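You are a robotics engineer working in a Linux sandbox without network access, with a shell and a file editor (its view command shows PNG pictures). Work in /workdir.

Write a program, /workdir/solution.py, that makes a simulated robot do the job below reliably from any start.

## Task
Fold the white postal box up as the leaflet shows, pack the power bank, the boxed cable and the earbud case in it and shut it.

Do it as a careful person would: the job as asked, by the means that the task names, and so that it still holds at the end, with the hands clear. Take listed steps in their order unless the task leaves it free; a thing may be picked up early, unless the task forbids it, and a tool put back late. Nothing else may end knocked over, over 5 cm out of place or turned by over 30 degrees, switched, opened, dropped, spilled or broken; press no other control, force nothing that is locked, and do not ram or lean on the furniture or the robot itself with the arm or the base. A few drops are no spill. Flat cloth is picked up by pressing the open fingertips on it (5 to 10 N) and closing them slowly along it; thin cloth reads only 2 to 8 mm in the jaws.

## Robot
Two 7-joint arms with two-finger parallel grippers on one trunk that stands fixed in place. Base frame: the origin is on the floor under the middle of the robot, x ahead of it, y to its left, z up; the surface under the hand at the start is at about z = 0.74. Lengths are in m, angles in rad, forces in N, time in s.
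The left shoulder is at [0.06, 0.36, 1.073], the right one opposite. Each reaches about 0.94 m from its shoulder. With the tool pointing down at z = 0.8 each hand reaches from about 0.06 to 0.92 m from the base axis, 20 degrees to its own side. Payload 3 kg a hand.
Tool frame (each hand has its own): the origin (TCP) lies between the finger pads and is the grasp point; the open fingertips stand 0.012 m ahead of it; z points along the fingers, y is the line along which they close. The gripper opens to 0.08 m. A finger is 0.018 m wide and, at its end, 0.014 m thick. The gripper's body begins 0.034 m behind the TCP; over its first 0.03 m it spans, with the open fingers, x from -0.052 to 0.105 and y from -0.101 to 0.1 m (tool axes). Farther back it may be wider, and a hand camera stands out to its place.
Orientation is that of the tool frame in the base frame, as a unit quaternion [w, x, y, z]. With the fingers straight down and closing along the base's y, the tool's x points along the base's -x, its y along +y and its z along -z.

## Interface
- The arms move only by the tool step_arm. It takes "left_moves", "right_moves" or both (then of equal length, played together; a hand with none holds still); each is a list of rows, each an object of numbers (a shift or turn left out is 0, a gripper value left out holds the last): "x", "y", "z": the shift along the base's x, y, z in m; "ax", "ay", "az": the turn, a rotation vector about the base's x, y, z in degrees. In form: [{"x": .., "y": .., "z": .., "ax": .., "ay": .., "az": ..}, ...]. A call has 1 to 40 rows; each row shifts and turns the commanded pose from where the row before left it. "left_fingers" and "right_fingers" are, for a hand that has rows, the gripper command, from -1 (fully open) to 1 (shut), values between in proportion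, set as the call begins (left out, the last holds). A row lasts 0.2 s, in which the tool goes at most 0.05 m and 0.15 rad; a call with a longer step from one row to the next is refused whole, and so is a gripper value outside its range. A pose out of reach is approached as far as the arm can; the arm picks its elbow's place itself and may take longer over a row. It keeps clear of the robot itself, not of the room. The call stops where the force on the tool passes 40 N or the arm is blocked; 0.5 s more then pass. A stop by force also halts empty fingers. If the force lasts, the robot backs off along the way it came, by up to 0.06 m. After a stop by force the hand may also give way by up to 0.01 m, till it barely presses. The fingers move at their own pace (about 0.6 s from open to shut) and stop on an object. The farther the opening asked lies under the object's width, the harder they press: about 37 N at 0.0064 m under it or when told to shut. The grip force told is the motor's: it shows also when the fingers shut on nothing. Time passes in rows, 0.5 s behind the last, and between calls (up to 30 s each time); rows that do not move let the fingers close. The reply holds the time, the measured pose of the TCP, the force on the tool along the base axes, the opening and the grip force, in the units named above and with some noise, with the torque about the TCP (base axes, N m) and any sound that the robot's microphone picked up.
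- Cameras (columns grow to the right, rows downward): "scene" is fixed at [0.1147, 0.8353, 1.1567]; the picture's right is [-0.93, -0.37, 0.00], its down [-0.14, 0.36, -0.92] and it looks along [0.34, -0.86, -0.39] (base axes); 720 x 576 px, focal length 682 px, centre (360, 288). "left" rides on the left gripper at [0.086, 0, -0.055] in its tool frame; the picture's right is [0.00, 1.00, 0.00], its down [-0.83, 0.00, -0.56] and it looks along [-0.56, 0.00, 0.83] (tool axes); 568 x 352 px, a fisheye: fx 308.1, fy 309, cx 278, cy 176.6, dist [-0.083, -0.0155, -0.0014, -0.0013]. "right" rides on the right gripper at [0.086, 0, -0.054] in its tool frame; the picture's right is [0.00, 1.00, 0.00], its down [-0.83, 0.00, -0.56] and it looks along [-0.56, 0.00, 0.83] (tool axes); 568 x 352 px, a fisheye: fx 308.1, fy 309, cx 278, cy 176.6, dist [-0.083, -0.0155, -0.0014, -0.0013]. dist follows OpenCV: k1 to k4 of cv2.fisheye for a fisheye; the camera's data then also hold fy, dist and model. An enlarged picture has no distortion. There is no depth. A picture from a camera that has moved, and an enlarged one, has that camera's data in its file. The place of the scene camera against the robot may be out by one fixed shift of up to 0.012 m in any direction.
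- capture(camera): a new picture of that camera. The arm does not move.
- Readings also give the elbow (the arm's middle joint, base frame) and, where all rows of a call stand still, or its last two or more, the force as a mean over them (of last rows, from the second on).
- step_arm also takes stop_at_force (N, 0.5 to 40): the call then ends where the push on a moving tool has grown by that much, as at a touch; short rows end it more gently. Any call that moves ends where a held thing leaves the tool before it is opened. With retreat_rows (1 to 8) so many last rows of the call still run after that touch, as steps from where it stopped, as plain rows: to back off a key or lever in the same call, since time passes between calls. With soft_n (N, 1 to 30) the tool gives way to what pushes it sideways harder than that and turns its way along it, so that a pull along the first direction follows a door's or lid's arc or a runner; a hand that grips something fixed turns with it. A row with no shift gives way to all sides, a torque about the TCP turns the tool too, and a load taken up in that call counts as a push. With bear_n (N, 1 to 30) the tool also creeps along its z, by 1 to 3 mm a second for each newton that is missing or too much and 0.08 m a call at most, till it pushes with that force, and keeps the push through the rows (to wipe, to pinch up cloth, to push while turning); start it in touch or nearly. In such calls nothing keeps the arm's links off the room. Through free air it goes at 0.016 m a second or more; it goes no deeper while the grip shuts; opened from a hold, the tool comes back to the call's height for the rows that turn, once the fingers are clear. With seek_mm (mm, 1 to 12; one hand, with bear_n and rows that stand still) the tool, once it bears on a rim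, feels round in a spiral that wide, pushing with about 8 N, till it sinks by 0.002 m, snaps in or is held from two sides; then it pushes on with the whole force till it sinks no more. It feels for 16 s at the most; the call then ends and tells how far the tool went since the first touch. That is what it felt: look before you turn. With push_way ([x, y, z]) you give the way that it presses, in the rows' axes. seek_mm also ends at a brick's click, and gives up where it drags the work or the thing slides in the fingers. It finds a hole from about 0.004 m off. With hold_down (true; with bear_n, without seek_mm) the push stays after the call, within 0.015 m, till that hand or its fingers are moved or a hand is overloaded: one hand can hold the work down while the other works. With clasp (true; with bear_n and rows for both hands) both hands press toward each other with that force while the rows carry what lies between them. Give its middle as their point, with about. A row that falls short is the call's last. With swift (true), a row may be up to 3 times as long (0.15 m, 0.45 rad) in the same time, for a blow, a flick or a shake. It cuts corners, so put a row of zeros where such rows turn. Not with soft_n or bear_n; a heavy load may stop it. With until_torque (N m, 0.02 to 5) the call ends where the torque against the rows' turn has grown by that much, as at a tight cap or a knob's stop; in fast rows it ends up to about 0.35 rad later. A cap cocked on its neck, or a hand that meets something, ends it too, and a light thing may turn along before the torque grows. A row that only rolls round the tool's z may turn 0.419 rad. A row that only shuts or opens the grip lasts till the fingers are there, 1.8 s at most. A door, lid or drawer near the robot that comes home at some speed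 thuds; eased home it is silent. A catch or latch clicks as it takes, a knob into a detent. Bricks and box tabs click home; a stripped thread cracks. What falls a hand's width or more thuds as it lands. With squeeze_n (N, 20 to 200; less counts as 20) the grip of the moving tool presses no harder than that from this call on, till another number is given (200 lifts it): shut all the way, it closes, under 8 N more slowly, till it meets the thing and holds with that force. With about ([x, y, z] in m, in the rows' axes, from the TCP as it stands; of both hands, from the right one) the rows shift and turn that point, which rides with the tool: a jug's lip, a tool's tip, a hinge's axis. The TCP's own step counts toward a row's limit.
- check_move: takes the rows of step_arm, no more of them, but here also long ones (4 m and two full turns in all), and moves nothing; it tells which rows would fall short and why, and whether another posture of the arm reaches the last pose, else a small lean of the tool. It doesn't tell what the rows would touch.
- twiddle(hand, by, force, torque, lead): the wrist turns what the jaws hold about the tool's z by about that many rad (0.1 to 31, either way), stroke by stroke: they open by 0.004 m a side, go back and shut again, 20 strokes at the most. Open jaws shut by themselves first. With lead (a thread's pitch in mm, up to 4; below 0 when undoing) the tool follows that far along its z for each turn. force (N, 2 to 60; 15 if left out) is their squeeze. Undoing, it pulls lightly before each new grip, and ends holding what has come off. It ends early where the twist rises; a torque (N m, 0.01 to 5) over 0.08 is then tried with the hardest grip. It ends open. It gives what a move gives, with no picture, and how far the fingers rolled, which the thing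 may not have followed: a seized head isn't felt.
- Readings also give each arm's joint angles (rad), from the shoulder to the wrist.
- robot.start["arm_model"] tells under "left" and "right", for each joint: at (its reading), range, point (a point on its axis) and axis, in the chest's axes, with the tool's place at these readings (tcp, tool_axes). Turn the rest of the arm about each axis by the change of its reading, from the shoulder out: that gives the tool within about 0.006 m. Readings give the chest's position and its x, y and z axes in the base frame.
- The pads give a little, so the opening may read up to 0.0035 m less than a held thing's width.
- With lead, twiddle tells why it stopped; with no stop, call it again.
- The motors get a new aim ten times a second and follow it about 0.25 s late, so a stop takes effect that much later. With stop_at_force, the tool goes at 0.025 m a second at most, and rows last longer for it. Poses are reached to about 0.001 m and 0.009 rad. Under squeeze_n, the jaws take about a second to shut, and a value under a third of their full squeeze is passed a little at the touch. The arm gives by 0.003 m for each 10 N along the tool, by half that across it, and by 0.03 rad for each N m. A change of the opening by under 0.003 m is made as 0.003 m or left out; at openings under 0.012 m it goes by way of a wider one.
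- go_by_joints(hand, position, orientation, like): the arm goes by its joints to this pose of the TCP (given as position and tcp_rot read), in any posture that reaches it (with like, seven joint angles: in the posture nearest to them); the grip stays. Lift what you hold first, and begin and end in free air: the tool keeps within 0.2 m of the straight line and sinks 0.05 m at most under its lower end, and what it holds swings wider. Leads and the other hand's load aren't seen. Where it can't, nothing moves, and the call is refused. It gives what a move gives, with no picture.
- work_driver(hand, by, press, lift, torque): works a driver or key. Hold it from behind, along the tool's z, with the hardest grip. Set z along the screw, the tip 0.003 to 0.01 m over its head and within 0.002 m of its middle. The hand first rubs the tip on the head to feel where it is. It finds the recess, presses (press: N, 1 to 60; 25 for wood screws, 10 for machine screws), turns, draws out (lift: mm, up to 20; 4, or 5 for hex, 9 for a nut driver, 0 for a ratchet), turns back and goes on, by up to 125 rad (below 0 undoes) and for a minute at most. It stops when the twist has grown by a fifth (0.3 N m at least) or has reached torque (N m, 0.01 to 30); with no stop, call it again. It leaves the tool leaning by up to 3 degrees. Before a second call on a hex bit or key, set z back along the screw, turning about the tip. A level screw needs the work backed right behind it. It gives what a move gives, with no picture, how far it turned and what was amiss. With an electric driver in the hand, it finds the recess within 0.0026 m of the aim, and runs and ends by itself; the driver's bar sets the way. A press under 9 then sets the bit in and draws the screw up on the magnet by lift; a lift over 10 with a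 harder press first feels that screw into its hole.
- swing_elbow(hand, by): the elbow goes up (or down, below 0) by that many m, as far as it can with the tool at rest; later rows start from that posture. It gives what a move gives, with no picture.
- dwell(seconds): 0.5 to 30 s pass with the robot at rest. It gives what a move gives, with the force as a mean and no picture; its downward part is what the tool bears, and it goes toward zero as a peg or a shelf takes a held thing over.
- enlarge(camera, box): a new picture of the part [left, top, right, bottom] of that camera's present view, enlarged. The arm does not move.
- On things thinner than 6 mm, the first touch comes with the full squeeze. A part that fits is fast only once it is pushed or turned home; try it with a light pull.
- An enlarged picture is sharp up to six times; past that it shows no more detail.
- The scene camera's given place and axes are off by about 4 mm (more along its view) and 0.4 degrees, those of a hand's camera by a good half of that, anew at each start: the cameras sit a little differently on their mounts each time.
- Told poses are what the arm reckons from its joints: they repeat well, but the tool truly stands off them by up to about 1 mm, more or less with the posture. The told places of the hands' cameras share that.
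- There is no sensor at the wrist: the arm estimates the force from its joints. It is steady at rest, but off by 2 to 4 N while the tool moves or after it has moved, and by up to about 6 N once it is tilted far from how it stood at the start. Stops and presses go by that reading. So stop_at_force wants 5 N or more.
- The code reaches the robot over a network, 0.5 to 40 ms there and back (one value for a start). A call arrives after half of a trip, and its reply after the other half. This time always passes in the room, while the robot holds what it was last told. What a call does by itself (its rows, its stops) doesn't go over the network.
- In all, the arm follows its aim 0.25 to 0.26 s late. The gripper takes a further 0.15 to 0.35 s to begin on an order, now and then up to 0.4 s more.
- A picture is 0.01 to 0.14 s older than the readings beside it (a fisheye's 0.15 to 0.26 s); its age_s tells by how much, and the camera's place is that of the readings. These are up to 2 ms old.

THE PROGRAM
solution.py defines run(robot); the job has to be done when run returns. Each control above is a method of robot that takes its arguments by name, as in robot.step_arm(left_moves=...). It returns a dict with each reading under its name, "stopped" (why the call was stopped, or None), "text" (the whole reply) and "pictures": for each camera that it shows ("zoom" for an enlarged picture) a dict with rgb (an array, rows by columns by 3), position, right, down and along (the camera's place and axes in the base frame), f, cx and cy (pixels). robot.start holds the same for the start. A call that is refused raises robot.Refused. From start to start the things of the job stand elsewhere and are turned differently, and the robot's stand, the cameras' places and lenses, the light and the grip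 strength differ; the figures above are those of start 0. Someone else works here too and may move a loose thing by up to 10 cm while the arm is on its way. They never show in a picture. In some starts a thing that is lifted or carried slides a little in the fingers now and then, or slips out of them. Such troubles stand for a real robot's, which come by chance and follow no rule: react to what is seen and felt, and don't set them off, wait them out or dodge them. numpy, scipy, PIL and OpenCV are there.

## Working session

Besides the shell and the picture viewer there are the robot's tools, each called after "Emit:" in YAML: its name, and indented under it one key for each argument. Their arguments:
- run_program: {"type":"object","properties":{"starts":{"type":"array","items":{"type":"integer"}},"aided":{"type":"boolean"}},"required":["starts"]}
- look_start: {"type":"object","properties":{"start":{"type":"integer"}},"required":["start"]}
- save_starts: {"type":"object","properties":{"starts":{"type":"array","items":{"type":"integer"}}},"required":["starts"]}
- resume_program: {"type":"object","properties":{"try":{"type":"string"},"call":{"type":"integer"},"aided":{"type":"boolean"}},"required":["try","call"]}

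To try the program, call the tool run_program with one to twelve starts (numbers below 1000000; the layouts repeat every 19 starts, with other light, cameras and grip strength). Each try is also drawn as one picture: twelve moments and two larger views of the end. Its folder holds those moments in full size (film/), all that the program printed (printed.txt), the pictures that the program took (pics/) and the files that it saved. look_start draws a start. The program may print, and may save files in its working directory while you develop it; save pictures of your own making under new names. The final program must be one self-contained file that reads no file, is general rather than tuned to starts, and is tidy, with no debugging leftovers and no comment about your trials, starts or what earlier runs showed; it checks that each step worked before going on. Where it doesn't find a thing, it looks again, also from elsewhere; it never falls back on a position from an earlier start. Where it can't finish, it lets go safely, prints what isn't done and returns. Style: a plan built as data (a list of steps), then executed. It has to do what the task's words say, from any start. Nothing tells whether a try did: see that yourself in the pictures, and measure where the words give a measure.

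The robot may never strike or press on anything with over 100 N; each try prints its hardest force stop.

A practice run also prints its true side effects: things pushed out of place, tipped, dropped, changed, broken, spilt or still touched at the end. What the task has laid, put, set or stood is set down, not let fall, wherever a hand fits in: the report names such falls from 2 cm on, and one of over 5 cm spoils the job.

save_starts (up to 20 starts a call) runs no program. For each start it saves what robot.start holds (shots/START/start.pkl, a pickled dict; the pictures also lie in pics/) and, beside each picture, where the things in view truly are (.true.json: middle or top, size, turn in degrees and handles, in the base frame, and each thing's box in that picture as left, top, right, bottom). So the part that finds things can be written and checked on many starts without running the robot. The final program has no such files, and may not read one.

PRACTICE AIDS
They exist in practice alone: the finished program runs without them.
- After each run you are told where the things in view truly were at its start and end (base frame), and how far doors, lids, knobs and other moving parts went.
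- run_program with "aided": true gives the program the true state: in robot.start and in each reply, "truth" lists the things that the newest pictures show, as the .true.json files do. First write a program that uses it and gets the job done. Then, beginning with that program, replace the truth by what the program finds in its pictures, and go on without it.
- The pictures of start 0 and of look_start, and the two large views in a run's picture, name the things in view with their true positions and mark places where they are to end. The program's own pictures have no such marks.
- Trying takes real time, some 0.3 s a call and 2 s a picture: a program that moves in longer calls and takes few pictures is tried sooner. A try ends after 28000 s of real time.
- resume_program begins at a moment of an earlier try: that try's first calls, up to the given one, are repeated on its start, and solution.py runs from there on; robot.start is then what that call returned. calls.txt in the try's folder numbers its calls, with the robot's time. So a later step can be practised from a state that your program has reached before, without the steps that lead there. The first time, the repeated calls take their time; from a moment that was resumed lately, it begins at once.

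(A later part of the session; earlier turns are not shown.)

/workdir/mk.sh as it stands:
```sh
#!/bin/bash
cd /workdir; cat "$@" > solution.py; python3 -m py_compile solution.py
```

```bash
cd /workdir && sed -n 480,990p dev/fold.py
```

```text
        place, rot = self.arms.aim[hand]
        foot = np.array([*place[:2], TABLE_Z + TIP / 1000]), rot
        with suppress(Failed):
            self.go(hand, [self.raised(foot, grip)], pace=5, stop_at_force=12)
        self.arms.grip(hand, 0, squeeze_n=20)
        self.arms.wait(0.5)
        require(self.in_jaws(hand, name), "the %s isn't in the jaws" % name)
        self.load = Load(hand, name, foot, 1000 * (self.arms.aim[hand][0] - foot[0])[2])

    def put(self, foot, offset=None):
        """Carries the item clear of the walls and sets it down over `foot`. For a place in the box,
        `offset` tells where along it the item has to be held."""
        def over(height):
            return foot[0] + [0, 0, height / 1000], foot[1]

        hand, name, _, held = self.load
        (length, width), clearance = ITEMS[name], max(held + self.height("floor") + 12, LOW)
        place, rot = self.raised(self.arms.aim[hand], clearance)
        back = np.array([min(place[0], foot[0][0] + 0.06), *place[1:]])
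        path = [self.raised(self.arms.aim[hand], LOW), (place + off_shoulder(place), rot), (back + off_shoulder(back), rot)]
        self.go(hand, [*path, self.raised(foot, clearance)], pace=20, spin=7, rest=2)
        require(self.in_jaws(hand, name), "the %s has slipped out" % name)
        if offset is not None:
            expected = length / 2 - (offset if hand == self.box.lid_hand else -offset)
            reach = sticking_out(self.state, self.picture(hand), name, self.arms.pose(hand))
            require(abs(reach - expected) < 9, "the %s has slid by %.0f mm in the jaws" % (name, reach - expected))
        with suppress(Failed):
            self.go(hand, [over(GRIP - 2)], pace=5, stop_at_force=7)
        require(self.arms.pose(hand)[0][2] < over(held + 12)[0][2], "the %s doesn't reach the bottom" % name)
        self.load, self.items[name] = None, self.items[name]._replace(middle=foot[0][:2])
        self.arms.grip(hand, width + 7, squeeze_n=200)
        self.rise(hand, pace=20)
        self.go(hand, [self.raised(self.arms.aim[hand], 130)], jaws={hand: 80}, rest=2)
        self.look_at(hand, name)

    def in_box(self, name):
        return (np.abs(self.box.local((*self.items[name].middle, 0))[:2]) < (100, 75)).all()

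    def packed(self, name):
        (x, y, _), item = BERTHS[name], self.items[name]
        off = self.box.local((*item.middle, 0))[:2] - (x, y)
        return abs(off[0]) < 9 and abs(off[1]) < 12 and abs(sin(item.angle - self.state["yaw"])) > cos(12)

    def retrieve(self, name):
        """Looks whether the item has fallen on the box. If it doesn't lie flat there, it is taken near
        its upper end and set on the table, leaning so that it comes to lie."""
        fallen = find_fallen(self.state, self.stock_pictures, name)
        if fallen:
            middle, (along, across, _) = fallen
            top = 1000 * (middle[2] + np.abs(fallen[1][:, 2]).sum() - TABLE_Z)
            grip, along = max(top - 38, GRIP), np.copysign(1, along[2]) * along / np.linalg.norm(along)
            place = middle + along * along[2] * (TABLE_Z + (grip + TIP) / 1000 - middle[2]) / (along[2] ** 2 + 0.1)
            self.items[name] = Place(place[:2], np.degrees(np.arctan2(across[0], -across[1])) % 180, 0)
            if top > 1.7 * ITEM_HEIGHT:
                hand, _ = self.approach(name, looks=0)
                self.set_aside(name, hand, -20 * np.sign(along @ self.arms.aim[hand][1][:, 0]), grip)

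    def pack(self, name):
        x, y, offset = BERTHS[name]
        if self.attempt:
            self.retrieve(name)
        self.clear_the_way()
        self.look(self.box.front_hand)
        hand, lean = self.approach(name, offset)
        require(not lean, "the %s lies too close to the shoulder" % name)
        if not self.packed(name):
            self.pick(hand, name)
            self.put(self.box.pose((x, y + offset, 2 * HALF), 90 if hand == self.box.front_hand else -90), offset)
        self.withdraw(hand)
        require(self.packed(name), "the %s isn't in its place" % name)

    # ------------------------------------------------------------ working a flap

    def meet_edge(self, hand, flap, length, push):
        """Feels for the table beside the flap's edge and slides the pad's corner lightly along it against that edge.
        Returns how far inside the edge the hand is then aimed."""
        self.go(hand, [flap.pose(length + 6, SAFE)], jaws={hand: flap.width}, rest=1)
        self.arms.reckon(hand)
        self.go(hand, [flap.pose(length + 5, 8)], pace=20)
        free = self.arms.force(hand)
        self.go(hand, [flap.pose(length + 4, -1.8)], pace=3)
        inset, level = 1.5, np.clip(flap.corner(self.arms.pose(hand))[1], -0.3, 1.7) - 1
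        self.go(hand, [flap.pose(length + 4, level)])
        while inset < 16:
            self.go(hand, [flap.pose(length - inset, level)], pace=2)
            felt = self.arms.force(hand) - free
            lack = push - felt @ flap.outward
            if lack < 2:
                break
            inset, level = inset + min(0.4 * lack, 3), level + np.clip(0.2 * (felt[2] - 4), -0.8, 1.2)
        return inset

    def lift_flap(self, hand, flap, edges, push):
        """Pushes the pad against the flap's edge and takes it along `edges` by friction."""
        length, give, path = edges[0][0], 0.45 * push, []
        inset = self.meet_edge(hand, flap, length, push)
        for along, up, slope in edges[1:]:
            deep, lead = min(give + push * min(slope / 95, 0.4), 13.5), min(slope / 4, 4)
            path.append(flap.pose(along - deep * cos(slope) - lead * sin(slope) + give - inset,
                                  up - deep * sin(slope) + lead * cos(slope) - 0.5))
        self.go(hand, path, pace=6)
        self.go(hand, [flap.pose(length + 6, 0.7 * up)], pace=10)

    def strokes(self, name, least, *series):
        """Calls for strokes, each from a fresh hold, till the panel's edge stays `least` mm over the table.
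        The attempts take the series of forces in turn."""
        for push in series[self.attempt % len(series)]:
            if self.height(name) < least:
                self.holds.clear()
                yield push
        require(self.height(name) >= least, "the %s is lifted by only %.0f mm" % (name, self.height(name)))

    def push_flap(self, hand, flap, length, last, dwell):
        """Pushes a flap that stands a little open on to `last` degrees and lets it come back."""
        def behind(a):
            if a <= 90:
                return flap.pose((length - 3) * cos(a) + HALF * sin(a), max(2.0, HALF + length * sin(a) - 8 - 6 * cos(a)))
            return flap.pose((length - 8) * cos(a) + HALF * sin(a), HALF + (length - 8) * sin(a) - HALF * cos(a))

        self.go(hand, [flap.pose(length + 8, SAFE)], jaws={hand: flap.width})
        self.go(hand, [flap.pose(length + 8, 20), flap.pose(length + 6, 3)], pace=15)
        self.go(hand, [behind(a) for a in steps(18, last, 7)], pace=7)
        if dwell:
            self.wait(dwell)
        self.go(hand, [behind(a) for a in steps(last, last / 2 - 12, 12)[1:]], pace=15)

    def check_angle(self, hand, name, least):
        self.look(hand)
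        require(self.state[name] >= least, "the %s stands at only %.0f degrees" % (name, self.state[name]))

    # ------------------------------------------------------------ the folds

    def tilt_floor(self):
        """Bends the near crease from the other end: the near side is held on the table, and the floor
        is tilted up by the far side, which already stands a little open."""
        hand = self.box.front_hand

        def behind(tilt, bend):
            along, up, slope = chain((203.2, 45), (tilt, bend))
            return flap.pose(along + HALF * sin(slope), max(up - 10, 3))

        self.hold(self.box.lid_hand, (-115, 22), 0, (0, 0), HOLD, 60)
        flap = Flap(self.box, (-101.6, -32), (1, 0), 90, 10, 50)
        arc = [behind(a, 42 + 3 * self.attempt - a / 8) for a in steps(0, 42, 3)]
        self.unsure.update({"near side": range(50), "far side": range(70)})
        self.go(hand, [self.in_lane(flap.pose(256, SAFE), -120), flap.pose(256, SAFE)], jaws={hand: flap.width})
        self.go(hand, [flap.pose(256, 20), flap.pose(254, 3)], pace=15)
        self.go(hand, [behind(0, 15), *arc], pace=7)
        self.wait(4)
        self.go(hand, [*arc[::-1], flap.pose(256, 20)], pace=12)
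        self.leave(hand, -120)
        self.freshen()
        self.look(hand)

    def lift_side(self, side):
        hand, name = self.box.front_hand, SIDES[side] + "side"
        if side < 0 and self.height(name) < 3 and self.attempt % 2 == 0:
            self.tilt_floor()
        for push in self.strokes(name, 8, LIGHT, LIGHT, FIRM):
            self.hold(self.box.lid_hand, (0, 28), -90, (0, 20), HOLD)
            flap = Flap(self.box, (101.6 * side, -32), (side, 0), 90, 22)
            self.unsure[name] = ANY_ANGLE
            self.go(hand, [self.in_lane(flap.pose(51, SAFE), -120)])
            self.lift_flap(hand, flap, [chain([45], [a]) for a in steps(0, 60, 2.5)], push)
            self.leave(hand, -120)
            self.look(hand)

    def fold_side(self, side):
        hand, name = self.box.front_hand, SIDES[side] + "side"
        self.lift_side(side)
        self.hold(self.box.lid_hand, (0, 45), -90, (0, 4), HOLD)
        flap = Flap(self.box, (101.6 * side, -52), (side, 0), 90, 20)
        self.unsure.update({name: ANY_ANGLE, **{SIDES[side] + ear: range(-38, 4) for ear in ("front ear", "back ear")}})
        self.go(hand, [self.in_lane(flap.pose(53, SAFE), -110)])
        self.push_flap(hand, flap, 45, 161, 15)
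        self.leave(hand, -110)
        self.check_angle(hand, name, 82)

    def fold_ear(self, side, end):
        """end: -1 for a front ear, 1 for a back ear. The shut fingers lean away from the ear, so
        that they push it low down and don't tip the side that it hangs on. They rise a little
        as it passes square, so that its corner doesn't catch in a slot of the floor."""
        hand, name = self.box.front_hand, SIDES[side] + ("front ear" if end < 0 else "back ear")

        def behind(a, gap=0, z=11):
            off = 8.7 * abs(cos(a)) + 13 * abs(sin(a)) + HALF + gap
            inward, outward = 36 * sin(a) - off * cos(a), 36 * cos(a) + off * sin(a)
            lean = side * 6 * cos(a), end * 17 * max(sin(a), 0)
            return self.box.pose((side * (101.6 - inward), end * (73.1 + outward), z), 0, lean)

        if end < 0:
            self.hold(self.box.lid_hand, (0, 105), -90, (0, 4), 20)
        else:
            self.hold(self.box.lid_hand, (0, 250), -90, (0, 20), 22)
        self.unsure[name] = [*range(-60, -26), *range(10, 124)]      # splayed out as before, or pushed in
        self.go(hand, [self.in_lane(behind(-40, 4, 150), -150), behind(-40, 4, SAFE)], jaws={hand: 0})
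        self.go(hand, [behind(-40, 4)], pace=25)
        self.go(hand, [behind(a, 0, 11 + max(5 - abs(a - 105) / 8, 0)) for a in steps(-40, 154, 10)], pace=9)
        self.wait(6)
        self.go(hand, [behind(a, 0, 11 + (154 - a) / 20) for a in steps(154, 65, 15)[1:]], pace=15)
        self.check_angle(hand, name, 78)

    def lift_front(self):
        hand = self.box.front_hand
        for push in self.strokes("front wall", 10, LIGHT):
            self.hold(self.box.lid_hand, (0, 45), -90, (0, 4), HOLD)
            flap = Flap(self.box, (-18, -76.6), (0, -1), 180, 22, 60)
            self.unsure["inner wall"] = range(60)
            self.lift_flap(hand, flap, [chain(FRONT, (0, a, min(a, 16))) for a in steps(0, 28, 1.6)], push)
            self.look(hand)

    def raise_front(self):
        hand = self.box.front_hand

        def behind(angles, inset, tilt):
            along, up, slope = chain(FRONT, angles)
            steep = max(slope, 90 - tilt)
            along += HALF * sin(slope) - inset * cos(slope) - 9 * cos(steep)
            up += HALF - HALF * cos(slope) - inset * sin(slope) - 9 * sin(steep)
            return flap.pose(along, max(up, FINGER * sin(tilt)), tilt)

        self.lift_front()
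        self.hold(self.box.lid_hand, (0, 45), -90, (0, 4), HOLD)
        flap = Flap(self.box, (0, -76.6), (0, -1), 0, 0, 45)
        self.unsure.update({"front wall": range(70), "inner wall": range(44)})
        self.go(hand, [flap.pose(103, SAFE, 6)], jaws={hand: 45})
        self.go(hand, [flap.pose(103, 10, 6)], pace=20)
        self.go(hand, [flap.pose(101, 1.5, 6)], pace=3)
        self.go(hand, [behind((0, 6, 5), 5, 6), behind((1, 11, 9), 6, 6), behind((3, 16, 14), 5, 12), behind((9, 19, 16), 3, 22),
                       behind((20, 19, 16), 1, 32), *(behind((a, 18, 15), 0, 35) for a in steps(28, 68, 8))], pace=6, spin=5)
        self.wait(4)
        self.go(hand, [behind((a, 10, 5), -3, 35) for a in (60, 40, 20)], pace=15)
        self.look(hand)
        require(self.height("front wall") >= 53, "the front wall doesn't stay raised")

    def roll_front(self):
        if self.state["wall top"]:
            return
        self.unsure.update({"far side": range(66, 94), "near side": range(66, 94), "front wall": range(10, 94), "inner wall": range(184)})
        if self.state["front wall"] < 80 or self.state["inner wall"] < 100:
            self.press(self.box.lid_hand, (0, 62), -90, (0, 4), HOLD)
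            self.tip_inner_wall()
            self.curl_inner_wall()
        else:
            self.go(self.box.front_hand, [self.inner_tip(-43, z, 0, 60) for z in (SAFE, 12)], pace=15, jaws={self.box.front_hand: 60})
        self.lock_front()

    def inner_tip(self, y, z, tilt, width):
        """The front hand's pose with the inner fingertip there and the wrist tilted away from the box."""
        return self.box.pose((0, y, z), 0, (0, -tilt), (0, width / 2))

    def slide(self, *stations):
        for y, z, tilt, width in stations:
            self.insist(self.box.front_hand, self.inner_tip(y, z, tilt, width), pace=3, spin=3, jaws={self.box.front_hand: width})

    def tip_inner_wall(self):
        """The inner finger pushes the front upright and tips the inner wall over the ears. Where the
        inner wall already hangs over that far, it is the outer finger that pushes."""
        hand, rest = self.box.front_hand, self.state["front wall"] + self.state["inner wall"]
        bent = max(rest - 77, 0) / 2

        def behind(wall, gap=0):
            along, up, slope = chain((*FRONT[:2], 14), (wall, 6 + bent, 24 + bent))
            off = HALF + gap + FINGER * max(0, sin(slope + 35))
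            return self.inner_tip(-76.6 - along - off * sin(slope), max(HALF + up - off * cos(slope), 37), 35, 42)

        if rest < 128:
            path, width = [behind(30, 14), *map(behind, steps(36, 88, 6))], 42
        else:
            path, width = [self.inner_tip(y, z, 45, 80) for y, z in ((-86, 114), (-52, 80), (-26, 88))], 80
        self.go(hand, [self.in_lane(self.raised(path[0], 150), -200), self.in_lane(path[0], -200)], jaws={hand: width})
        self.go(hand, path[:1], pace=20)
        self.go(hand, path[1:], pace=7)
        self.slide(*([(-62, 62, 35, 42), (-56, 57, 35, 42)] if width == 42 else [(-40, 76, 45, 60)]))

    def curl_inner_wall(self):
        """The hand slides down over the wall, the inner finger close to its top so that both creases there give."""
        self.slide((-45, 54, 35, 42), (-60, 55, 35, 34), (-59, 44, 32, 31), (-54, 35, 26, 31))
        self.go(self.box.lid_hand, [self.box.pose((0, y, z), -90, (0, 4)) for y, z in ((62, 16), (100, 30), (190, SAFE))], pace=15)
        self.slide((-50, 22, 8, 29), (-49.5, 11, -10, 29))

    def lock_front(self):
        """Squeezes the double wall at its foot, so that the tabs slide along the floor without
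        jamming, and pushes it down till they click into their slots; if need be, again from higher up."""
        hand, self.arms.sounds = self.box.front_hand, ""
        self.slide((-44, 4, -8, 35), *((width - 80.5, 4, -5, width) for width in (27, 20, 13, 7)))
        for z, lean, width in ((4, 2, 7), (-3, 2, 7), (-9, 2, 7), (-9, -2, 7), (6, 0, 15), (15, 0, 15),
                               (14, 2, 6), (3, 2, 6), (-4, 2, 6), (-9, 2, 6), (-9, 5, 6), (-9, -2, 6)):
            if "click" not in self.arms.sounds:
                with suppress(Failed):
                    self.insist(hand, self.box.pose((0, -73.2 - 0.7 * lean, z), 0, (5, lean)), pace=2, spin=3, jaws={hand: width})
        require("click" in self.arms.sounds, "the tabs haven't clicked home")
        self.state, self.unsure = {**self.state, **LOCKED}, {}
        self.arms.grip(hand, 20)
        self.look(hand)

    def lift_wing(self, side):
        hand, name = self.box.lid_hand, SIDES[side] + "wing"
        for push in self.strokes(name, 7, LIGHT, FIRM):
            self.hold(self.box.front_hand, (0, 178), 90, (0, -20), HOLD, 70)
            flap = Flap(self.box, (97 * side, 226), (side, 0), -90, 22)
            self.unsure[name] = ANY_ANGLE
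            self.go(hand, [self.in_lane(flap.pose(43, SAFE), 290)])
            self.lift_flap(hand, flap, [chain([37], [a]) for a in steps(0, 60, 2.5)], push)
            self.leave(hand, 290)
            self.look(hand)

    def fold_wing(self, side):
        hand, name = self.box.lid_hand, SIDES[side] + "wing"
        self.lift_wing(side)
        self.hold(self.box.front_hand, (0, 178), 90, (0, -20), HOLD, 70)
        flap = Flap(self.box, (97 * side, 228), (side, 0), -90, 22)
        self.unsure[name] = ANY_ANGLE
        self.go(hand, [self.in_lane(flap.pose(45, SAFE), 290)])
        self.push_flap(hand, flap, 37, 160, 10)
        self.leave(hand, 290)
        self.check_angle(hand, name, 86)

    def lift_lid_flap(self):
        hand = self.box.lid_hand
        for push in self.strokes("lid flap", 7, FIRM):
            self.hold(self.box.front_hand, (-12, 170), 0, (-20, 0), HOLD, 70)
            flap = Flap(self.box, (20, 264.6), (0, 1), -180, 22, 60)
            self.unsure["lid flap"] = range(50)
            self.go(hand, [self.in_lane(flap.pose(43, 150), 340)])
            self.lift_flap(hand, flap, [chain([37], [a]) for a in steps(0, 60, 2.5)], push)
            self.leave(hand, 340)
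            self.look(hand)

    def fold_lid_flap(self):
        """The flap is left well short of upright: springing out against the wall, it will keep the lid shut."""
        hand = self.box.lid_hand
        if self.state["lid flap"] >= 57:
            return
        self.lift_lid_flap()
        self.hold(self.box.front_hand, (-12, 170), 0, (-20, 0), HOLD, 70)
        flap = Flap(self.box, (22, 264.6), (0, 1), -180, 22, 60)
        self.unsure["lid flap"] = ANY_ANGLE
        self.go(hand, [self.in_lane(flap.pose(45, 150), 340)])
        self.push_flap(hand, flap, 37, min(138 + 8 * self.attempt, 160), 0)
        self.leave(hand, 340)
        self.park(self.box.front_hand, -135, 90)
        self.state["lid flap"] = 65
        self.look_over_lid()
        require(self.state["lid flap"] >= 57, "the lid's flap stands at only %.0f degrees" % self.state["lid flap"])

    # ------------------------------------------------------------ shutting

    def lid_slope(self):
        return self.state["back wall"] + self.state["lid"]

    def shut(self):
        self.freshen()
        self.look(self.box.front_hand)
        if self.lid_slope() < 150:
            self.steady_front()
        self.unsure.update({"back wall": range(94), "lid": range(98)})
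        if self.lid_slope() < 168:
            self.park(self.box.lid_hand, 330, -180)
            self.swing_lid(*self.raise_back())
            self.tuck_flap()
        self.press_lid()
        self.state["lid flap"] = 86
        self.look(self.box.front_hand)
        require(self.lid_slope() >= 174, "the lid doesn't stay shut")
        self.freshen()

    def steady_front(self):
        """The front hand bears on the front wall's top, leaning well back to let the lid's flap pass."""
        hand = self.box.front_hand
        self.go(hand, [self.box.pose((0, -78, z), 90, (0, -41)) for z in (SAFE, 56)], jaws={hand: 80})
        self.go(hand, [self.box.pose((0, -76.5, 40), 90, (0, -41))], pace=3)
        self.look_over_lid()

    def raise_back(self):
        """Lifts the lid by its flap and keeps it straight, so that it is the back wall's crease that gives.
        Returns the angles that the wall and the lid are left at."""
        hand, wall, lid = self.box.lid_hand, self.state["back wall"], self.state["lid"]

        def on_flap(wall, lid, out=20):
            along, up, slope = chain((45, 143, out), (wall, lid, 68 - wall / 7))
            return self.box.pose((0, 76.6 + along, HALF + up), -180, (0, 90 - slope))

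        if wall > 18:
            return wall, lid
        self.go(hand, [self.raised(on_flap(wall, lid, 60), 130), on_flap(wall, lid, 60)], jaws={hand: 24})
        self.go(hand, [on_flap(wall, lid)], pace=10)
        self.insist(hand, on_flap(wall, lid), jaws={hand: 0}, squeeze_n=20, rest=6)
        require(self.arms.opening(hand) > 0.5, "the lid's flap isn't in the jaws")
        self.go(hand, [on_flap(a, lid + min(a, 10)) for a in steps(wall, 58, 3)], pace=8, spin=4)
        self.arms.wait(6)
        self.go(hand, [on_flap(a, lid + a / 7) for a in steps(55, 27, 7)], pace=12, spin=4)
        self.insist(hand, self.arms.aim[hand], jaws={hand: 40}, squeeze_n=200)
        self.go(hand, [on_flap(27, lid + 4, 60)], pace=15)
        return 25, lid

    def swing_lid(self, wall, lid):
        """The outer finger swings the lid over till the wings are in, then slides back behind the back wall,
        which leaves the lid under the inner finger."""
        hand, flap = self.box.lid_hand, Flap(self.box, (0, 76.6), (0, 1), -180, 0)

        def behind(wall, lid, inset, tilt, gap=0):
            along, up, slope = chain((45, 143), (wall, lid))
            steep = max(slope, 90 - tilt)
            return flap.pose(along - inset * cos(steep) + (HALF + gap) * sin(steep),
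                             HALF + up - inset * sin(steep) - (HALF + gap) * cos(steep), tilt)

        start = behind(wall, lid, 11, 38, 22)
        self.go(hand, [self.raised(self.arms.aim[hand], 230), self.raised(start, 230), start], jaws={hand: 80})
        path = [behind(wall, lid, 11, 38)]
        path += [behind(a, 5 + a / 5, 11 + a / 15, 35) for a in steps(24, 90, 6) if 5 + 1.2 * a > wall + lid]
        path += [behind(90, a, 17, a + 2) for a in steps(32, 44, 6) if a == 44 or a + 90 > wall + lid]
        path += [behind(90, 45, 80, 47, 2), behind(90, 45, 143, 47, 2)]
        self.go(hand, [*path, flap.pose(11, 48, 47), flap.pose(10, 39, 48), flap.pose(1.4, 39, 48)], pace=8, spin=4)

    def tuck_flap(self):
        """The sides of the front hand's fingers lead the flap's edge in over the front wall, and the lid is lowered."""
        hand, other = self.box.front_hand, self.box.lid_hand
        brace = Flap(self.box, (0, 76.6), (0, 1), -180, 0)

        def edge(y, z):
            return self.box.pose((0, y, z), 90, (0, -22), (0, 8.5))

        self.go(hand, [self.box.pose((0, y, 56), 90, (0, -41)) for y in (-84, -125)], pace=10)
        self.go(other, [brace.pose(1.4, 35, 28)], pace=4, spin=3)
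        self.go(hand, [edge(-108, 66)], pace=10)
        self.go(hand, [edge(-88, 65), edge(-76, 59), edge(-61, 56)], pace=3)
        self.arms.move({hand: [edge(-62, 56), edge(-66, 56)], other: [brace.pose(1.4, 33, 18)]}, pace=1.5, spin=2)
        self.go(hand, [edge(-90, 60)], pace=10)
        with suppress(Failed):
            self.go(hand, [edge(-105, 72)], pace=10)
        self.go(other, [brace.pose(1.4, 34, 9)], pace=2, spin=2)
        self.wait(10)
        self.rise(other, 230, pace=10)

    def press_lid(self):
        """Presses the lid down near its front edge, till it lies level with the walls."""
        hand = self.box.front_hand
        self.stand_back(self.box.lid_hand)
        self.rise(hand, 100)
        self.go(hand, [self.box.pose((0, -45, z), 90) for z in (100, 85)], rest=1)
        self.arms.reckon(hand)
        self.go(hand, [self.box.pose((0, -45, 47), 90)], pace=3, stop_at_force=15)
        self.wait(10)
        self.rise(hand, pace=5)


# ---------------------------------------------------------------- the plan

PLAN = [
    ("find the things", Job.survey),
    ("make room for the work on the front", Job.make_room, ON_FRONT),
    ("lay the blank square", Job.square_up, 7),
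    ("lift the far side", Job.lift_side, 1),
    ("lift the near side", Job.lift_side, -1),
    ("fold the far side up", Job.fold_side, 1),
    ("fold the near side up", Job.fold_side, -1),
    ("raise the elbow at the front", Job.freshen, ELBOW_OUT, ELBOW_UP),
    ("lay the blank square again", Job.square_up, 12),
    ("fold the far front ear in", Job.fold_ear, 1, -1),
    ("fold the near front ear in", Job.fold_ear, -1, -1),
    ("lift the front", Job.lift_front),
    ("raise the front wall", Job.raise_front),
    ("roll the inner wall in", Job.roll_front),
    ("make room for the work on the back", Job.make_room, ON_BACK),
    ("lay the box square", Job.square_up, 25),
    ("fold the far back ear in", Job.fold_ear, 1, 1),
    ("fold the near back ear in", Job.fold_ear, -1, 1),
    ("make room for the work on the lid", Job.make_room, ON_LID),
    ("lay the box square again", Job.square_up, 20),
    ("turn both elbows out", Job.freshen, ELBOW_OUT, ELBOW_OUT),
    ("lift the far wing", Job.lift_wing, 1),
    ("fold the far wing up", Job.fold_wing, 1),
    ("raise the elbow at the lid", Job.freshen, ELBOW_UP, ELBOW_OUT),
    ("lift the near wing", Job.lift_wing, -1),
    ("fold the near wing up", Job.fold_wing, -1),
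    ("turn both elbows out again", Job.freshen, ELBOW_OUT, ELBOW_OUT),
    ("lift the lid's flap", Job.lift_lid_flap),
    ("fold the lid's flap up", Job.fold_lid_flap),
    *(("pack the " + name, Job.pack, name) for name in ITEMS),
    ("shut the lid", Job.shut),
]
TRIES = 6


def carry_out(job, move, arguments):
    """Does one step; after a mishap it takes stock and tries again. Tells whether the step worked."""
    for job.attempt in range(TRIES):
        try:
            if job.attempt:
                job.take_stock()
            move(job, *arguments)
            return True
        except (Failed, job.robot.Refused) as trouble:
            print("  %s" % trouble)
    return False


def run(robot):
    job = Job(robot)
    for number, (title, move, *arguments) in enumerate(PLAN):
        print(title)
        if not carry_out(job, move, arguments):
            with suppress(Failed, robot.Refused):
                job.let_go()
            print("Not done: " + "; ".join(step[0] for step in PLAN[number:]))
            return
    print("The box is packed and shut.")
```

```bash
cd /workdir && ls -d runs/154* && cat dev/x15.py && tail -30 runs/154*/printed.txt && cat res.sh mkd.sh && cat dev/log.py
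```

```text
runs/154_start68

def _truth(job,name):
    for c in ('scene','left','right'):
        for t in job.robot.capture(camera=c).get('truth',[]):
            if t['name']==name: return '%s yaw %.0f tilt %.0f'%(job.box.local(t['centre']),(t['yaw']-job.state['yaw'])%180,t['tilt'])
def pack(self,name):
    self.box0=self.box
    _pack(self,name)
_pack=Job.pack
def shut(job):
    for name,x,y,yaw in CFG['drops']:
        log('===== 33 drop',name,x,y,yaw); job.attempt=0
        if job.in_box(name): job.set_aside(name,*job.approach(name))
        off=BERTHS[name][2]; hand,_=job.approach(name,off); job.pick(hand,name)
        yaw+=90 if hand==job.box.front_hand else -90
        job.go(hand,[job.raised(job.arms.aim[hand],65),job.box.pose((x,y+off,65),yaw)],pace=25,rest=2)
        job.arms.grip(hand,60,squeeze_n=200); job.load=None; job.arms.wait(1); job.rise(hand,130)
        a=_truth(job,name); first=[1]
        def again(job,name):
            if first: first.pop(); raise Failed('')
            _pack(job,name)
        ok=carry_out(job,again,[name]); _pr('DROP',name,x,y,yaw,a,'->',ok,job.attempt,_truth(job,name))
        if not ok: break
Job.shut=shut
_co=carry_out
def carry_out(job,move,arguments):
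    if move is shut: shut(job); return True
    return _co(job,move,arguments)

_ff=find_fallen
def find_fallen(state,pictures,name):
    import time; t=time.time(); r=_ff(state,pictures,name)
    if r: _pr('  FALLEN',placed(state).local(r[0]),'along',1000*r[1][0]@placed(state).axes,'across',1000*r[1][1]@placed(state).axes,'%.0fs'%(time.time()-t))
    return r
[32] 
  FALLEN [ 34.5 -55.   40.6] along [  1.8  27.  -37.2] across [-22.    0.2  -0.9] 1s
DROP boxed cable 40 -70 90 [ 37.1 -56.5  45. ] yaw 90 tilt 52 -> True 1 [50.9  3.8 13. ] yaw 91 tilt 0
[32] 
  FALLEN [  17.4 -106.7   31. ] along [  4.3 -33.  -31.8] across [21.9  1.4  1.5] 1s
DROP boxed cable 20 -105 100 [  27.  -110.2   36. ] yaw 96 tilt 37 -> True 1 [50.1  5.5 13. ] yaw 90 tilt 0
[32] 
  FALLEN [-23.2 198.4  13.7] along [ 16.4 -45.7  -6.7] across [ 16.7   8.  -13.7] 1s
DROP power bank -30 200 -70 [-23.9 198.7  13. ] yaw 109 tilt 0 -> True 1 [-52.8  -1.1  13. ] yaw 90 tilt 0
[32] 
  FALLEN [-5.6 74.3 26.9] along [  3.3  47.4 -12. ] across [-3.2  5.8 22. ] 1s
[32] the power bank isn't in the jaws
  FALLEN [-5.  73.9 27.3] along [  4.7  47.4 -11.5] across [-2.2  5.6 22.2] 2s
[32] the power bank isn't in the jaws
  FALLEN [-5.4 78.6 26.3] along [  5.   47.5 -10.9] across [-3.6  5.4 22. ] 2s
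[32] the power bank isn't in the jaws
  FALLEN [ 5.5 73.3 25.1] along [37.6 31.4  0.5] across [-2.1  2.1 22.8] 2s
[32] the power bank isn't in the jaws
  FALLEN [ 6.4 72.  25.9] along [33.1 36.  -3.2] across [-1.2  3.1 22.8] 1s
[32] the power bank isn't in the jaws
DROP power bank -50 75 90 [-18.6  72.3  26. ] yaw 87 tilt 90 -> False 5 [ 2.  70.1 26. ] yaw 22 tilt 90

[32] END call 949 t=1523
#!/bin/bash
# usage: res.sh RUN STEP "cfg" [extra]  -> builds solution.py resuming at plan step STEP of that run; prints the call
cd /workdir; d=runs/$1; [ -d $d ] || d=$(ls -d runs/$1* | tail -1); st=$2; c="$3"; shift 3; ./mkd.sh "first=$st,$c" "$@"
python3 - $d/st$st.pkl <<'P'
import sys,base64,zlib,pickle
b=open(sys.argv[1],'rb').read(); open('solution.py','a').write("CFG['state']=%r\n"%base64.b64encode(zlib.compress(b)).decode()); print(sys.argv[1],'call',pickle.loads(b)['call'])
P
#!/bin/bash
# usage: mkd.sh "python dict args for CFG" [extra files]
cd /workdir; c="$1"; shift; cat dev/core.py dev/eyes.py dev/fold.py dev/dbg.py dev/log.py "$@" > solution.py; echo "CFG.update($c)" >> solution.py; python3 -m py_compile solution.py


# ---- debugging wrapper
import pickle as _pk
CFG=dict(first=0,last=99,truth=False,state=None)
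_STEP=[0]; _OUT=[]; _pr=print
def print(*a,**k):
    if k: return _pr(*a,**k)
    _pr('[%d]'%_STEP[0],*[str(x).strip()[:110] for x in a]); log('   PRINT',*a)
_LOG=open('log.txt','w'); _REC=[]
def _name(k,m):
    k=k[17:]
    for w,s in (('right ',1),('left ',-1)):
        if k.startswith(w): return SIDES[s*m]+k[len(w):].replace('lid wing','wing')
    return k
def _short(k): return ''.join(w[0] for w in k.split()[:-1])+k.split()[-1][:4]
def log(*a): print(*a,file=_LOG,flush=True)
class Spy:
    def __init__(s,robot):
        s.r=robot; s.start=robot.start; s.Refused=robot.Refused; s.n=CFG.get('call',0); s.T={}; s.job=None; s.fresh={}
    def __getattr__(s,k):
        def f(**kw):
            cmd={h:s.job.arms.aim[h][0]+sum(np.array([m['x'],m['y'],m['z']]) for m in kw[h+'_moves']) for h in HANDS if h+'_moves' in kw}
            if k=='go_by_joints': cmd={kw['hand']:np.array(kw['position'])}
            try: r=getattr(s.r,k)(**kw); s.n+=1
            except s.Refused as e: print('REFUSED',k,e); raise
            if k in('capture','enlarge'):
                for t in r.get('truth',[]): s.T[t['name']]=t; s.fresh[t['name']]=t
                if kw['camera']!='scene': s.pic=(s.n,kw['camera']); _REC.append(('pic',s.n,kw['camera'],r.get('truth'),{h:s.job.arms.pose(h) for h in HANDS}))
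            else:
                s.fresh={}; b=s.job.box; o=[]
                for h in HANDS:
                    w,x,y,z=r[h+'_tcp_rot']; R=Rotation.from_quat([x,y,z,w]).as_matrix(); F=np.array(r[h+'_force'])@b.axes
                    if h+'_moves' in kw or kw.get('hand')==h or abs(F).max()>6:
                        o.append('%s%s %s F%s o%.0f'%('*'*(h+'_moves' in kw or kw.get('hand')==h),'L' if h==b.lid_hand else 'W',b.local(np.array(r[h+'_position'])+R[:,2]*.012),np.round(F).astype(int),1000*r[h+'_opening'])+(' d%s'%(1000*(r[h+'_position']-cmd[h])@b.axes) if h in cmd and abs(F).max()<4 and 1000*np.linalg.norm(r[h+'_position']-cmd[h])>1.5 else ''))
                log('%d t%.0f'%(s.n,r['clock']),k[:4],*o,(r['stopped'] or '')[11:75],r.get('heard',''),*['e%d j%.1f'%(100*abs(r[h+'_elbow'][1]),r[h+'_joint angles'][5]) for h in HANDS])
                if r.get('heard'): print('    heard',r['heard'])
            return r
        return f
def true_state(j):
    T=j.robot.fresh
    if not T: return None
    if sum('postal box ' in k for k in T)<14 or 'white postal box' not in T: j.robot.capture(camera='scene')
    st={}
    if 'white postal box' in T:
        b=true_frame(T); st={'x':b.x,'y':b.y,'yaw':b.yaw}
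    st.update({_name(k,j.box.mirror):t['now'] for k,t in T.items() if 'now' in t})
    return st
def compare(j,tag,before,moved=()):
    pic=j.robot.pic; tr=true_state(j); st=j.state
    if tr is None: _OUT.extend('%s=%.0f'%(_short(k),st[k]) for k in moved); return
    _REC.append(('look',*pic,moved,before,dict(st),tr)); _pk.dump(_REC,open('rec.pkl','wb'))
    e=np.array([*j.box.local([tr['x'],tr['y'],0])[:2]*-1,(st['yaw']-tr['yaw']+180)%360-180]) if 'x' in tr else None
    s=' '.join('%s=%.0f/%.0f'%(_short(k),st[k],tr[k]) for k in PANELS if k in tr and (k in moved or abs(st[k]-tr[k])>5))+''.join(' %s=%.0f/?'%(_short(k),st[k]) for k in moved if k not in tr)
    if tag[0]=='M' or e is None or abs(e[:2]).max()>3.5 or abs(e[2])>0.8: print(tag,pic[0],e,s)
    elif moved: _OUT.append(' '.join('%s=%.0f/%s'%(_short(k),st[k],'%.0f'%tr[k] if k in tr else '?') for k in moved if k==list(moved)[0] or 'ear' not in k.split()))
    log('   LOOK',pic,e,s,'| x %.4f y %.4f yaw %.2f'%(st['x'],st['y'],st['yaw']))
    if CFG['truth']: st.update(tr)
_bel=Job.believe
def believe(j,guess,pictures):
    before=dict(guess); moved=dict(j.unsure); ok=False
    try: _bel(j,guess,pictures); ok=True
    finally:
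        compare(j,('look' if ok else 'MISFIT')+(' x%d'%len(pictures))*(len(pictures)>1),before,moved); log('   AGREE',sum(p.agreement(j.state) for p in pictures)/len(pictures))
Job.believe=believe
_so=sticking_out
def sticking_out(*a):
    r=_so(*a); log('   STICK',r); return r
_fi=find_item
def find_item(state,picture,name,within,*a):
    r=_fi(state,picture,name,within,*a); t=_SPY.fresh.get(name)
    if r and t: log('   ITEM',name,1000*(r.middle-t['centre'][:2]),'%.0f doubt %.1f'%((r.angle-t['yaw']+90)%180-90,r.doubt))
    return r
def _save(job,n):
    _pk.dump({**{k:v for k,v in job.__dict__.items() if k not in('robot','arms','stock_pictures')},'items':{k:tuple(v) for k,v in job.items.items()},'aim':job.arms.aim,'call':job.robot.n},open('st%d.pkl'%n,'wb'))
def run(robot):
    global _SPY
    _SPY=spy=Spy(robot); job=spy.job=Job(spy)
    if CFG['state']:
        import base64,zlib; d=_pk.loads(zlib.decompress(base64.b64decode(CFG['state'])))
        job.arms.aim=d.pop('aim'); spy.n=d.pop('call'); job.__dict__.update(d); job.items={k:Place(*v) for k,v in job.items.items()}
    for number,(title,move,*arguments) in enumerate(PLAN):
        if not CFG['first']<=number<=CFG['last']: continue
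        _STEP[0]=number; log('=====',number,title,'call',spy.n)
        _save(job,number)
        if not carry_out(job,getattr(Job,move.__name__),arguments):
            with suppress(Failed,robot.Refused): job.let_go()
            _pr(*_OUT); print('NOT DONE'); return
    _pr(*_OUT); print('END call',spy.n,'t=%.0f'%job.arms.last['clock'])
    _save(job,CFG['last']+1)
```

```bash
cd /workdir && ./mk.sh dev/core.py dev/eyes.py dev/fold.py && cp solution.py dev/solution_u2.py && cp dev/eyes.py dev/eyes_v16.py && cp dev/fold.py dev/fold_v16.py && wc -l solution.py && python3 -m pyflakes solution.py; cat dev/inside.py
```

```text
1461 solution.py
import sys,glob,os,cv2,numpy as np
rows=[]
for d in sys.argv[1:]:
    p=sorted(glob.glob(d+'/pics/*.png'),key=lambda f:int(os.path.basename(f).split('_')[0]))
    ims=[cv2.resize(cv2.imread(f),(340,211)) for f in (p[-3],p[-1])]
    cv2.putText(ims[0],d.split('start')[1],(5,22),0,0.7,(0,255,255),2)
    rows.append(np.hstack(ims))
if len(rows)%2: rows.append(rows[0]*0)
cv2.imwrite('pics/t.png',np.vstack([np.hstack(rows[i:i+2]) for i in range(0,len(rows),2)]))
python3.13: No module named pyflakes
```

Emit:
run_program:
  starts: [1010,1011,1012,1013,1014,1015,1016,1017,1018,1019]

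```text
start 1010: the program ran to its end; ended at 1037 s after 545 calls; force stops 0; side effects: none; picture: runs/155_start1010/film.png
truly, at the start (base frame, m): white postal box middle [0.712, 0.056, 0.741], turned 6.0 degrees; power bank middle [0.613, 0.446, 0.75], turned -58.0 degrees; white postal box inside top [0.712, 0.058, 0.743], turned 6.0 degrees; boxed cable middle [0.597, -0.212, 0.75], turned -9.0 degrees; earbud case middle [0.697, -0.446, 0.75], turned 52.0 degrees; white postal box left back ear middle [0.578, 0.141, 0.741], turned to 0.0 degrees (shut 90.0, open 0.0); white postal box left lid wing middle [0.578, 0.239, 0.741], turned to 0.0 degrees (shut 90.0, open 0.0); white postal box back wall middle [0.701, 0.155, 0.741], turned to -0.0 degrees (shut 90.0, open 0.0); white postal box lid middle [0.691, 0.248, 0.741], turned to 0.0 degrees (shut 90.0, open 0.0); white postal box left side middle [0.589, 0.043, 0.741], turned to 0.0 degrees (shut 90.0, open 0.0); white postal box left front ear middle [0.6, -0.059, 0.741], turned to -0.0 degrees (shut 90.0, open 0.0); white postal box lid flap middle [0.682, 0.337, 0.741], turned to 0.0 degrees (shut 90.0, open 0.0); white postal box inner wall middle [0.728, -0.094, 0.741], turned to 0.0 degrees (shut 90.0, open 0.0); white postal box wall top middle [0.725, -0.069, 0.741], turned to -0.0 degrees (shut 90.0, open 0.0); white postal box right lid wing middle [0.805, 0.263, 0.741], turned to 0.0 degrees (shut 90.0, open 0.0); white postal box right back ear middle [0.825, 0.167, 0.741], turned to 0.0 degrees (shut 90.0, open 0.0)
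truly, at the end (base frame, m): white postal box middle [0.655, -0.107, 0.741], turned -2.0 degrees; power bank middle [0.607, -0.101, 0.753], turned -92.0 degrees; white postal box inside top [0.655, -0.106, 0.743], turned -2.0 degrees; boxed cable middle [0.705, -0.106, 0.753], turned 88.0 degrees; earbud case middle [0.656, -0.134, 0.753], turned 88.0 degrees; white postal box wall top middle [0.652, -0.181, 0.787], turned to 80.8 degrees (shut 90.0, open 0.0); white postal box front wall middle [0.652, -0.184, 0.764], turned to 89.4 degrees (shut 90.0, open 0.0); white postal box inner wall middle [0.652, -0.177, 0.766], turned to 98.1 degrees (shut 90.0, open 0.0); white postal box lid flap middle [0.652, -0.173, 0.767], turned to 86.3 degrees (shut 90.0, open 0.0); white postal box right front ear middle [0.725, -0.183, 0.764], turned to 89.6 degrees (shut 90.0, open 0.0); white postal box lid middle [0.655, -0.1, 0.786], turned to 93.3 degrees (shut 90.0, open 0.0); white postal box right lid wing middle [0.751, -0.107, 0.769], turned to 91.2 degrees (shut 90.0, open 0.0); white postal box right side middle [0.756, -0.111, 0.764], turned to 89.2 degrees (shut 90.0, open 0.0); white postal box left lid wing middle [0.559, -0.1, 0.769], turned to 93.2 degrees (shut 90.0, open 0.0); white postal box left side middle [0.554, -0.104, 0.764], turned to 91.2 degrees (shut 90.0, open 0.0); white postal box back wall middle [0.657, -0.03, 0.764], turned to 87.2 degrees (shut 90.0, open 0.0)
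truly, parts that move: white postal box left back ear turns from 90 (shut) to 0 (open) degrees: 0 at the start, -55.3 to 153 on the way, 89.5 at the end; white postal box left lid wing turns from 90 (shut) to 0 (open) degrees: 0 at the start, 0 to 157 on the way, 93.2 at the end; white postal box back wall turns from 90 (shut) to 0 (open) degrees: -0 at the start, -0.9 to 90.6 on the way, 87.2 at the end; white postal box lid turns from 90 (shut) to 0 (open) degrees: 0 at the start, -0.2 to 93.3 on the way, 93.3 at the end; white postal box left side turns from 90 (shut) to 0 (open) degrees: 0 at the start, 0 to 153.5 on the way, 91.2 at the end; white postal box left front ear turns from 90 (shut) to 0 (open) degrees: -0 at the start, -55.4 to 155 on the way, 89.6 at the end; white postal box lid flap turns from 90 (shut) to 0 (open) degrees: 0 at the start, 0 to 130.6 on the way, 86.3 at the end; white postal box inner wall turns from 90 (shut) to 0 (open) degrees: 0 at the start, 0 to 105.6 on the way, 98.1 at the end
find the things
make room for the work on the front
lay the blank square
lift the far side
lift the near side
fold the far side up
fold the near side up
raise the elbow at the front
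lay the blank square again
fold the far front ear in
fold the near front ear in
lift the front
raise the front wall
roll the inner wall in
make room for the work on the back
lay the box square
fold the far back ear in
fold the near back ear in
make room for the work on the lid
lay the box square again
turn both elbows out
lift the far wing
fold the far wing up
raise the elbow at the lid
lift the near wing
fold the near wing up
turn both elbows out again
lift the lid's flap
fold the lid's flap up
pack the earbud case
pack the power bank
pack the boxed cable
shut the lid
The box is packed and shut.

start 1011: the program ran to its end; ended at 1046 s after 541 calls; force stops 1, the hardest at 40 N; side effects: none; picture: runs/155_start1011/film.png
truly, at the start (base frame, m): white postal box middle [0.508, -0.058, 0.741], turned -4.0 degrees; power bank middle [0.319, 0.298, 0.75], turned -126.0 degrees; white postal box inside top [0.508, -0.056, 0.743], turned -4.0 degrees; boxed cable middle [0.41, -0.375, 0.75], turned 168.0 degrees; earbud case middle [0.602, -0.356, 0.75], turned 168.0 degrees; white postal box back wall middle [0.514, 0.041, 0.741], turned to -0.0 degrees (shut 90.0, open 0.0); white postal box left back ear middle [0.391, 0.048, 0.741], turned to 0.0 degrees (shut 90.0, open 0.0); white postal box lid middle [0.52, 0.135, 0.741], turned to 0.0 degrees (shut 90.0, open 0.0); white postal box left lid wing middle [0.407, 0.145, 0.741], turned to 0.0 degrees (shut 90.0, open 0.0); white postal box left side middle [0.384, -0.05, 0.741], turned to 0.0 degrees (shut 90.0, open 0.0); white postal box right back ear middle [0.638, 0.032, 0.741], turned to 0.0 degrees (shut 90.0, open 0.0); white postal box inner wall middle [0.498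, -0.208, 0.741], turned to 0.0 degrees (shut 90.0, open 0.0); white postal box right lid wing middle [0.634, 0.13, 0.741], turned to 0.0 degrees (shut 90.0, open 0.0); white postal box wall top middle [0.5, -0.183, 0.741], turned to -0.0 degrees (shut 90.0, open 0.0); white postal box right side middle [0.632, -0.066, 0.741], turned to 0.0 degrees (shut 90.0, open 0.0); white postal box lid flap middle [0.526, 0.224, 0.741], turned to 0.0 degrees (shut 90.0, open 0.0)
truly, at the end (base frame, m): white postal box middle [0.478, -0.062, 0.741], turned -2.0 degrees; power bank middle [0.429, -0.057, 0.753], turned -93.0 degrees; white postal box inside top [0.478, -0.06, 0.743], turned -2.0 degrees; boxed cable middle [0.529, -0.059, 0.753], turned -92.0 degrees; earbud case middle [0.478, -0.087, 0.753], turned -92.0 degrees; white postal box wall top middle [0.476, -0.135, 0.787], turned to 79.4 degrees (shut 90.0, open 0.0); white postal box front wall middle [0.476, -0.139, 0.764], turned to 89.5 degrees (shut 90.0, open 0.0); white postal box inner wall middle [0.476, -0.132, 0.766], turned to 99.5 degrees (shut 90.0, open 0.0); white postal box lid flap middle [0.476, -0.127, 0.766], turned to 86.1 degrees (shut 90.0, open 0.0); white postal box lid middle [0.478, -0.055, 0.786], turned to 93.5 degrees (shut 90.0, open 0.0); white postal box right lid wing middle [0.574, -0.061, 0.768], turned to 92.5 degrees (shut 90.0, open 0.0); white postal box left lid wing middle [0.383, -0.055, 0.768], turned to 95.5 degrees (shut 90.0, open 0.0); white postal box right side middle [0.579, -0.065, 0.764], turned to 90.5 degrees (shut 90.0, open 0.0); white postal box left side middle [0.377, -0.059, 0.764], turned to 91.2 degrees (shut 90.0, open 0.0); white postal box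 back wall middle [0.48, 0.016, 0.764], turned to 87.3 degrees (shut 90.0, open 0.0); white postal box right back ear middle [0.556, 0.009, 0.764], turned to 89.4 degrees (shut 90.0, open 0.0)
truly, parts that move: white postal box back wall turns from 90 (shut) to 0 (open) degrees: -0 at the start, -0.5 to 90.6 on the way, 87.3 at the end; white postal box left back ear turns from 90 (shut) to 0 (open) degrees: 0 at the start, -65.1 to 152.3 on the way, 89.5 at the end; white postal box lid turns from 90 (shut) to 0 (open) degrees: 0 at the start, -0.3 to 93.5 on the way, 93.5 at the end; white postal box left lid wing turns from 90 (shut) to 0 (open) degrees: 0 at the start, 0 to 160.3 on the way, 95.5 at the end; white postal box left side turns from 90 (shut) to 0 (open) degrees: 0 at the start, 0 to 156.5 on the way, 91.2 at the end; white postal box right back ear turns from 90 (shut) to 0 (open) degrees: 0 at the start, -57.8 to 154 on the way, 89.4 at the end; white postal box inner wall turns from 90 (shut) to 0 (open) degrees: 0 at the start, 0 to 109.5 on the way, 99.5 at the end; white postal box right lid wing turns from 90 (shut) to 0 (open) degrees: 0 at the start, 0 to 155.2 on the way, 92.5 at the end
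find the things
make room for the work on the front
lay the blank square
lift the far side
lift the near side
fold the far side up
fold the near side up
raise the elbow at the front
lay the blank square again
fold the far front ear in
fold the near front ear in
lift the front
raise the front wall
roll the inner wall in
make room for the work on the back
lay the box square
fold the far back ear in
fold the near back ear in
make room for the work on the lid
lay the box square again
turn both elbows out
lift the far wing
fold the far wing up
raise the elbow at the lid
lift the near wing
fold the near wing up
turn both elbows out again
lift the lid's flap
fold the lid's flap up
pack the earbud case
pack the power bank
pack the boxed cable
shut the lid
The box is packed and shut.

start 1012: the program ran to its end; ended at 1082 s after 563 calls; force stops 1, the hardest at 40 N; side effects: none; picture: runs/155_start1012/film.png
truly, at the start (base frame, m): white postal box middle [0.451, 0.046, 0.741], turned 2.0 degrees; power bank middle [0.5, 0.49, 0.75], turned 94.0 degrees; white postal box inside top [0.451, 0.047, 0.743], turned 2.0 degrees; boxed cable middle [0.575, -0.237, 0.75], turned 54.0 degrees; earbud case middle [0.457, -0.36, 0.75], turned -166.0 degrees; white postal box lid middle [0.444, 0.239, 0.741], turned to 0.0 degrees (shut 90.0, open 0.0); white postal box lid flap middle [0.441, 0.328, 0.741], turned to 0.0 degrees (shut 90.0, open 0.0); white postal box right lid wing middle [0.558, 0.246, 0.741], turned to 0.0 degrees (shut 90.0, open 0.0); white postal box inner wall middle [0.456, -0.105, 0.741], turned to 0.0 degrees (shut 90.0, open 0.0); white postal box back wall middle [0.448, 0.145, 0.741], turned to -0.0 degrees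 (shut 90.0, open 0.0); white postal box wall top middle [0.456, -0.08, 0.741], turned to -0.0 degrees (shut 90.0, open 0.0); white postal box left lid wing middle [0.33, 0.238, 0.741], turned to 0.0 degrees (shut 90.0, open 0.0); white postal box front wall middle [0.455, -0.054, 0.741], turned to -0.0 degrees (shut 90.0, open 0.0); white postal box right back ear middle [0.572, 0.148, 0.741], turned to 0.0 degrees (shut 90.0, open 0.0); white postal box right front ear middle [0.579, -0.052, 0.741], turned to -0.0 degrees (shut 90.0, open 0.0); white postal box left back ear middle [0.324, 0.14, 0.741], turned to 0.0 degrees (shut 90.0, open 0.0)
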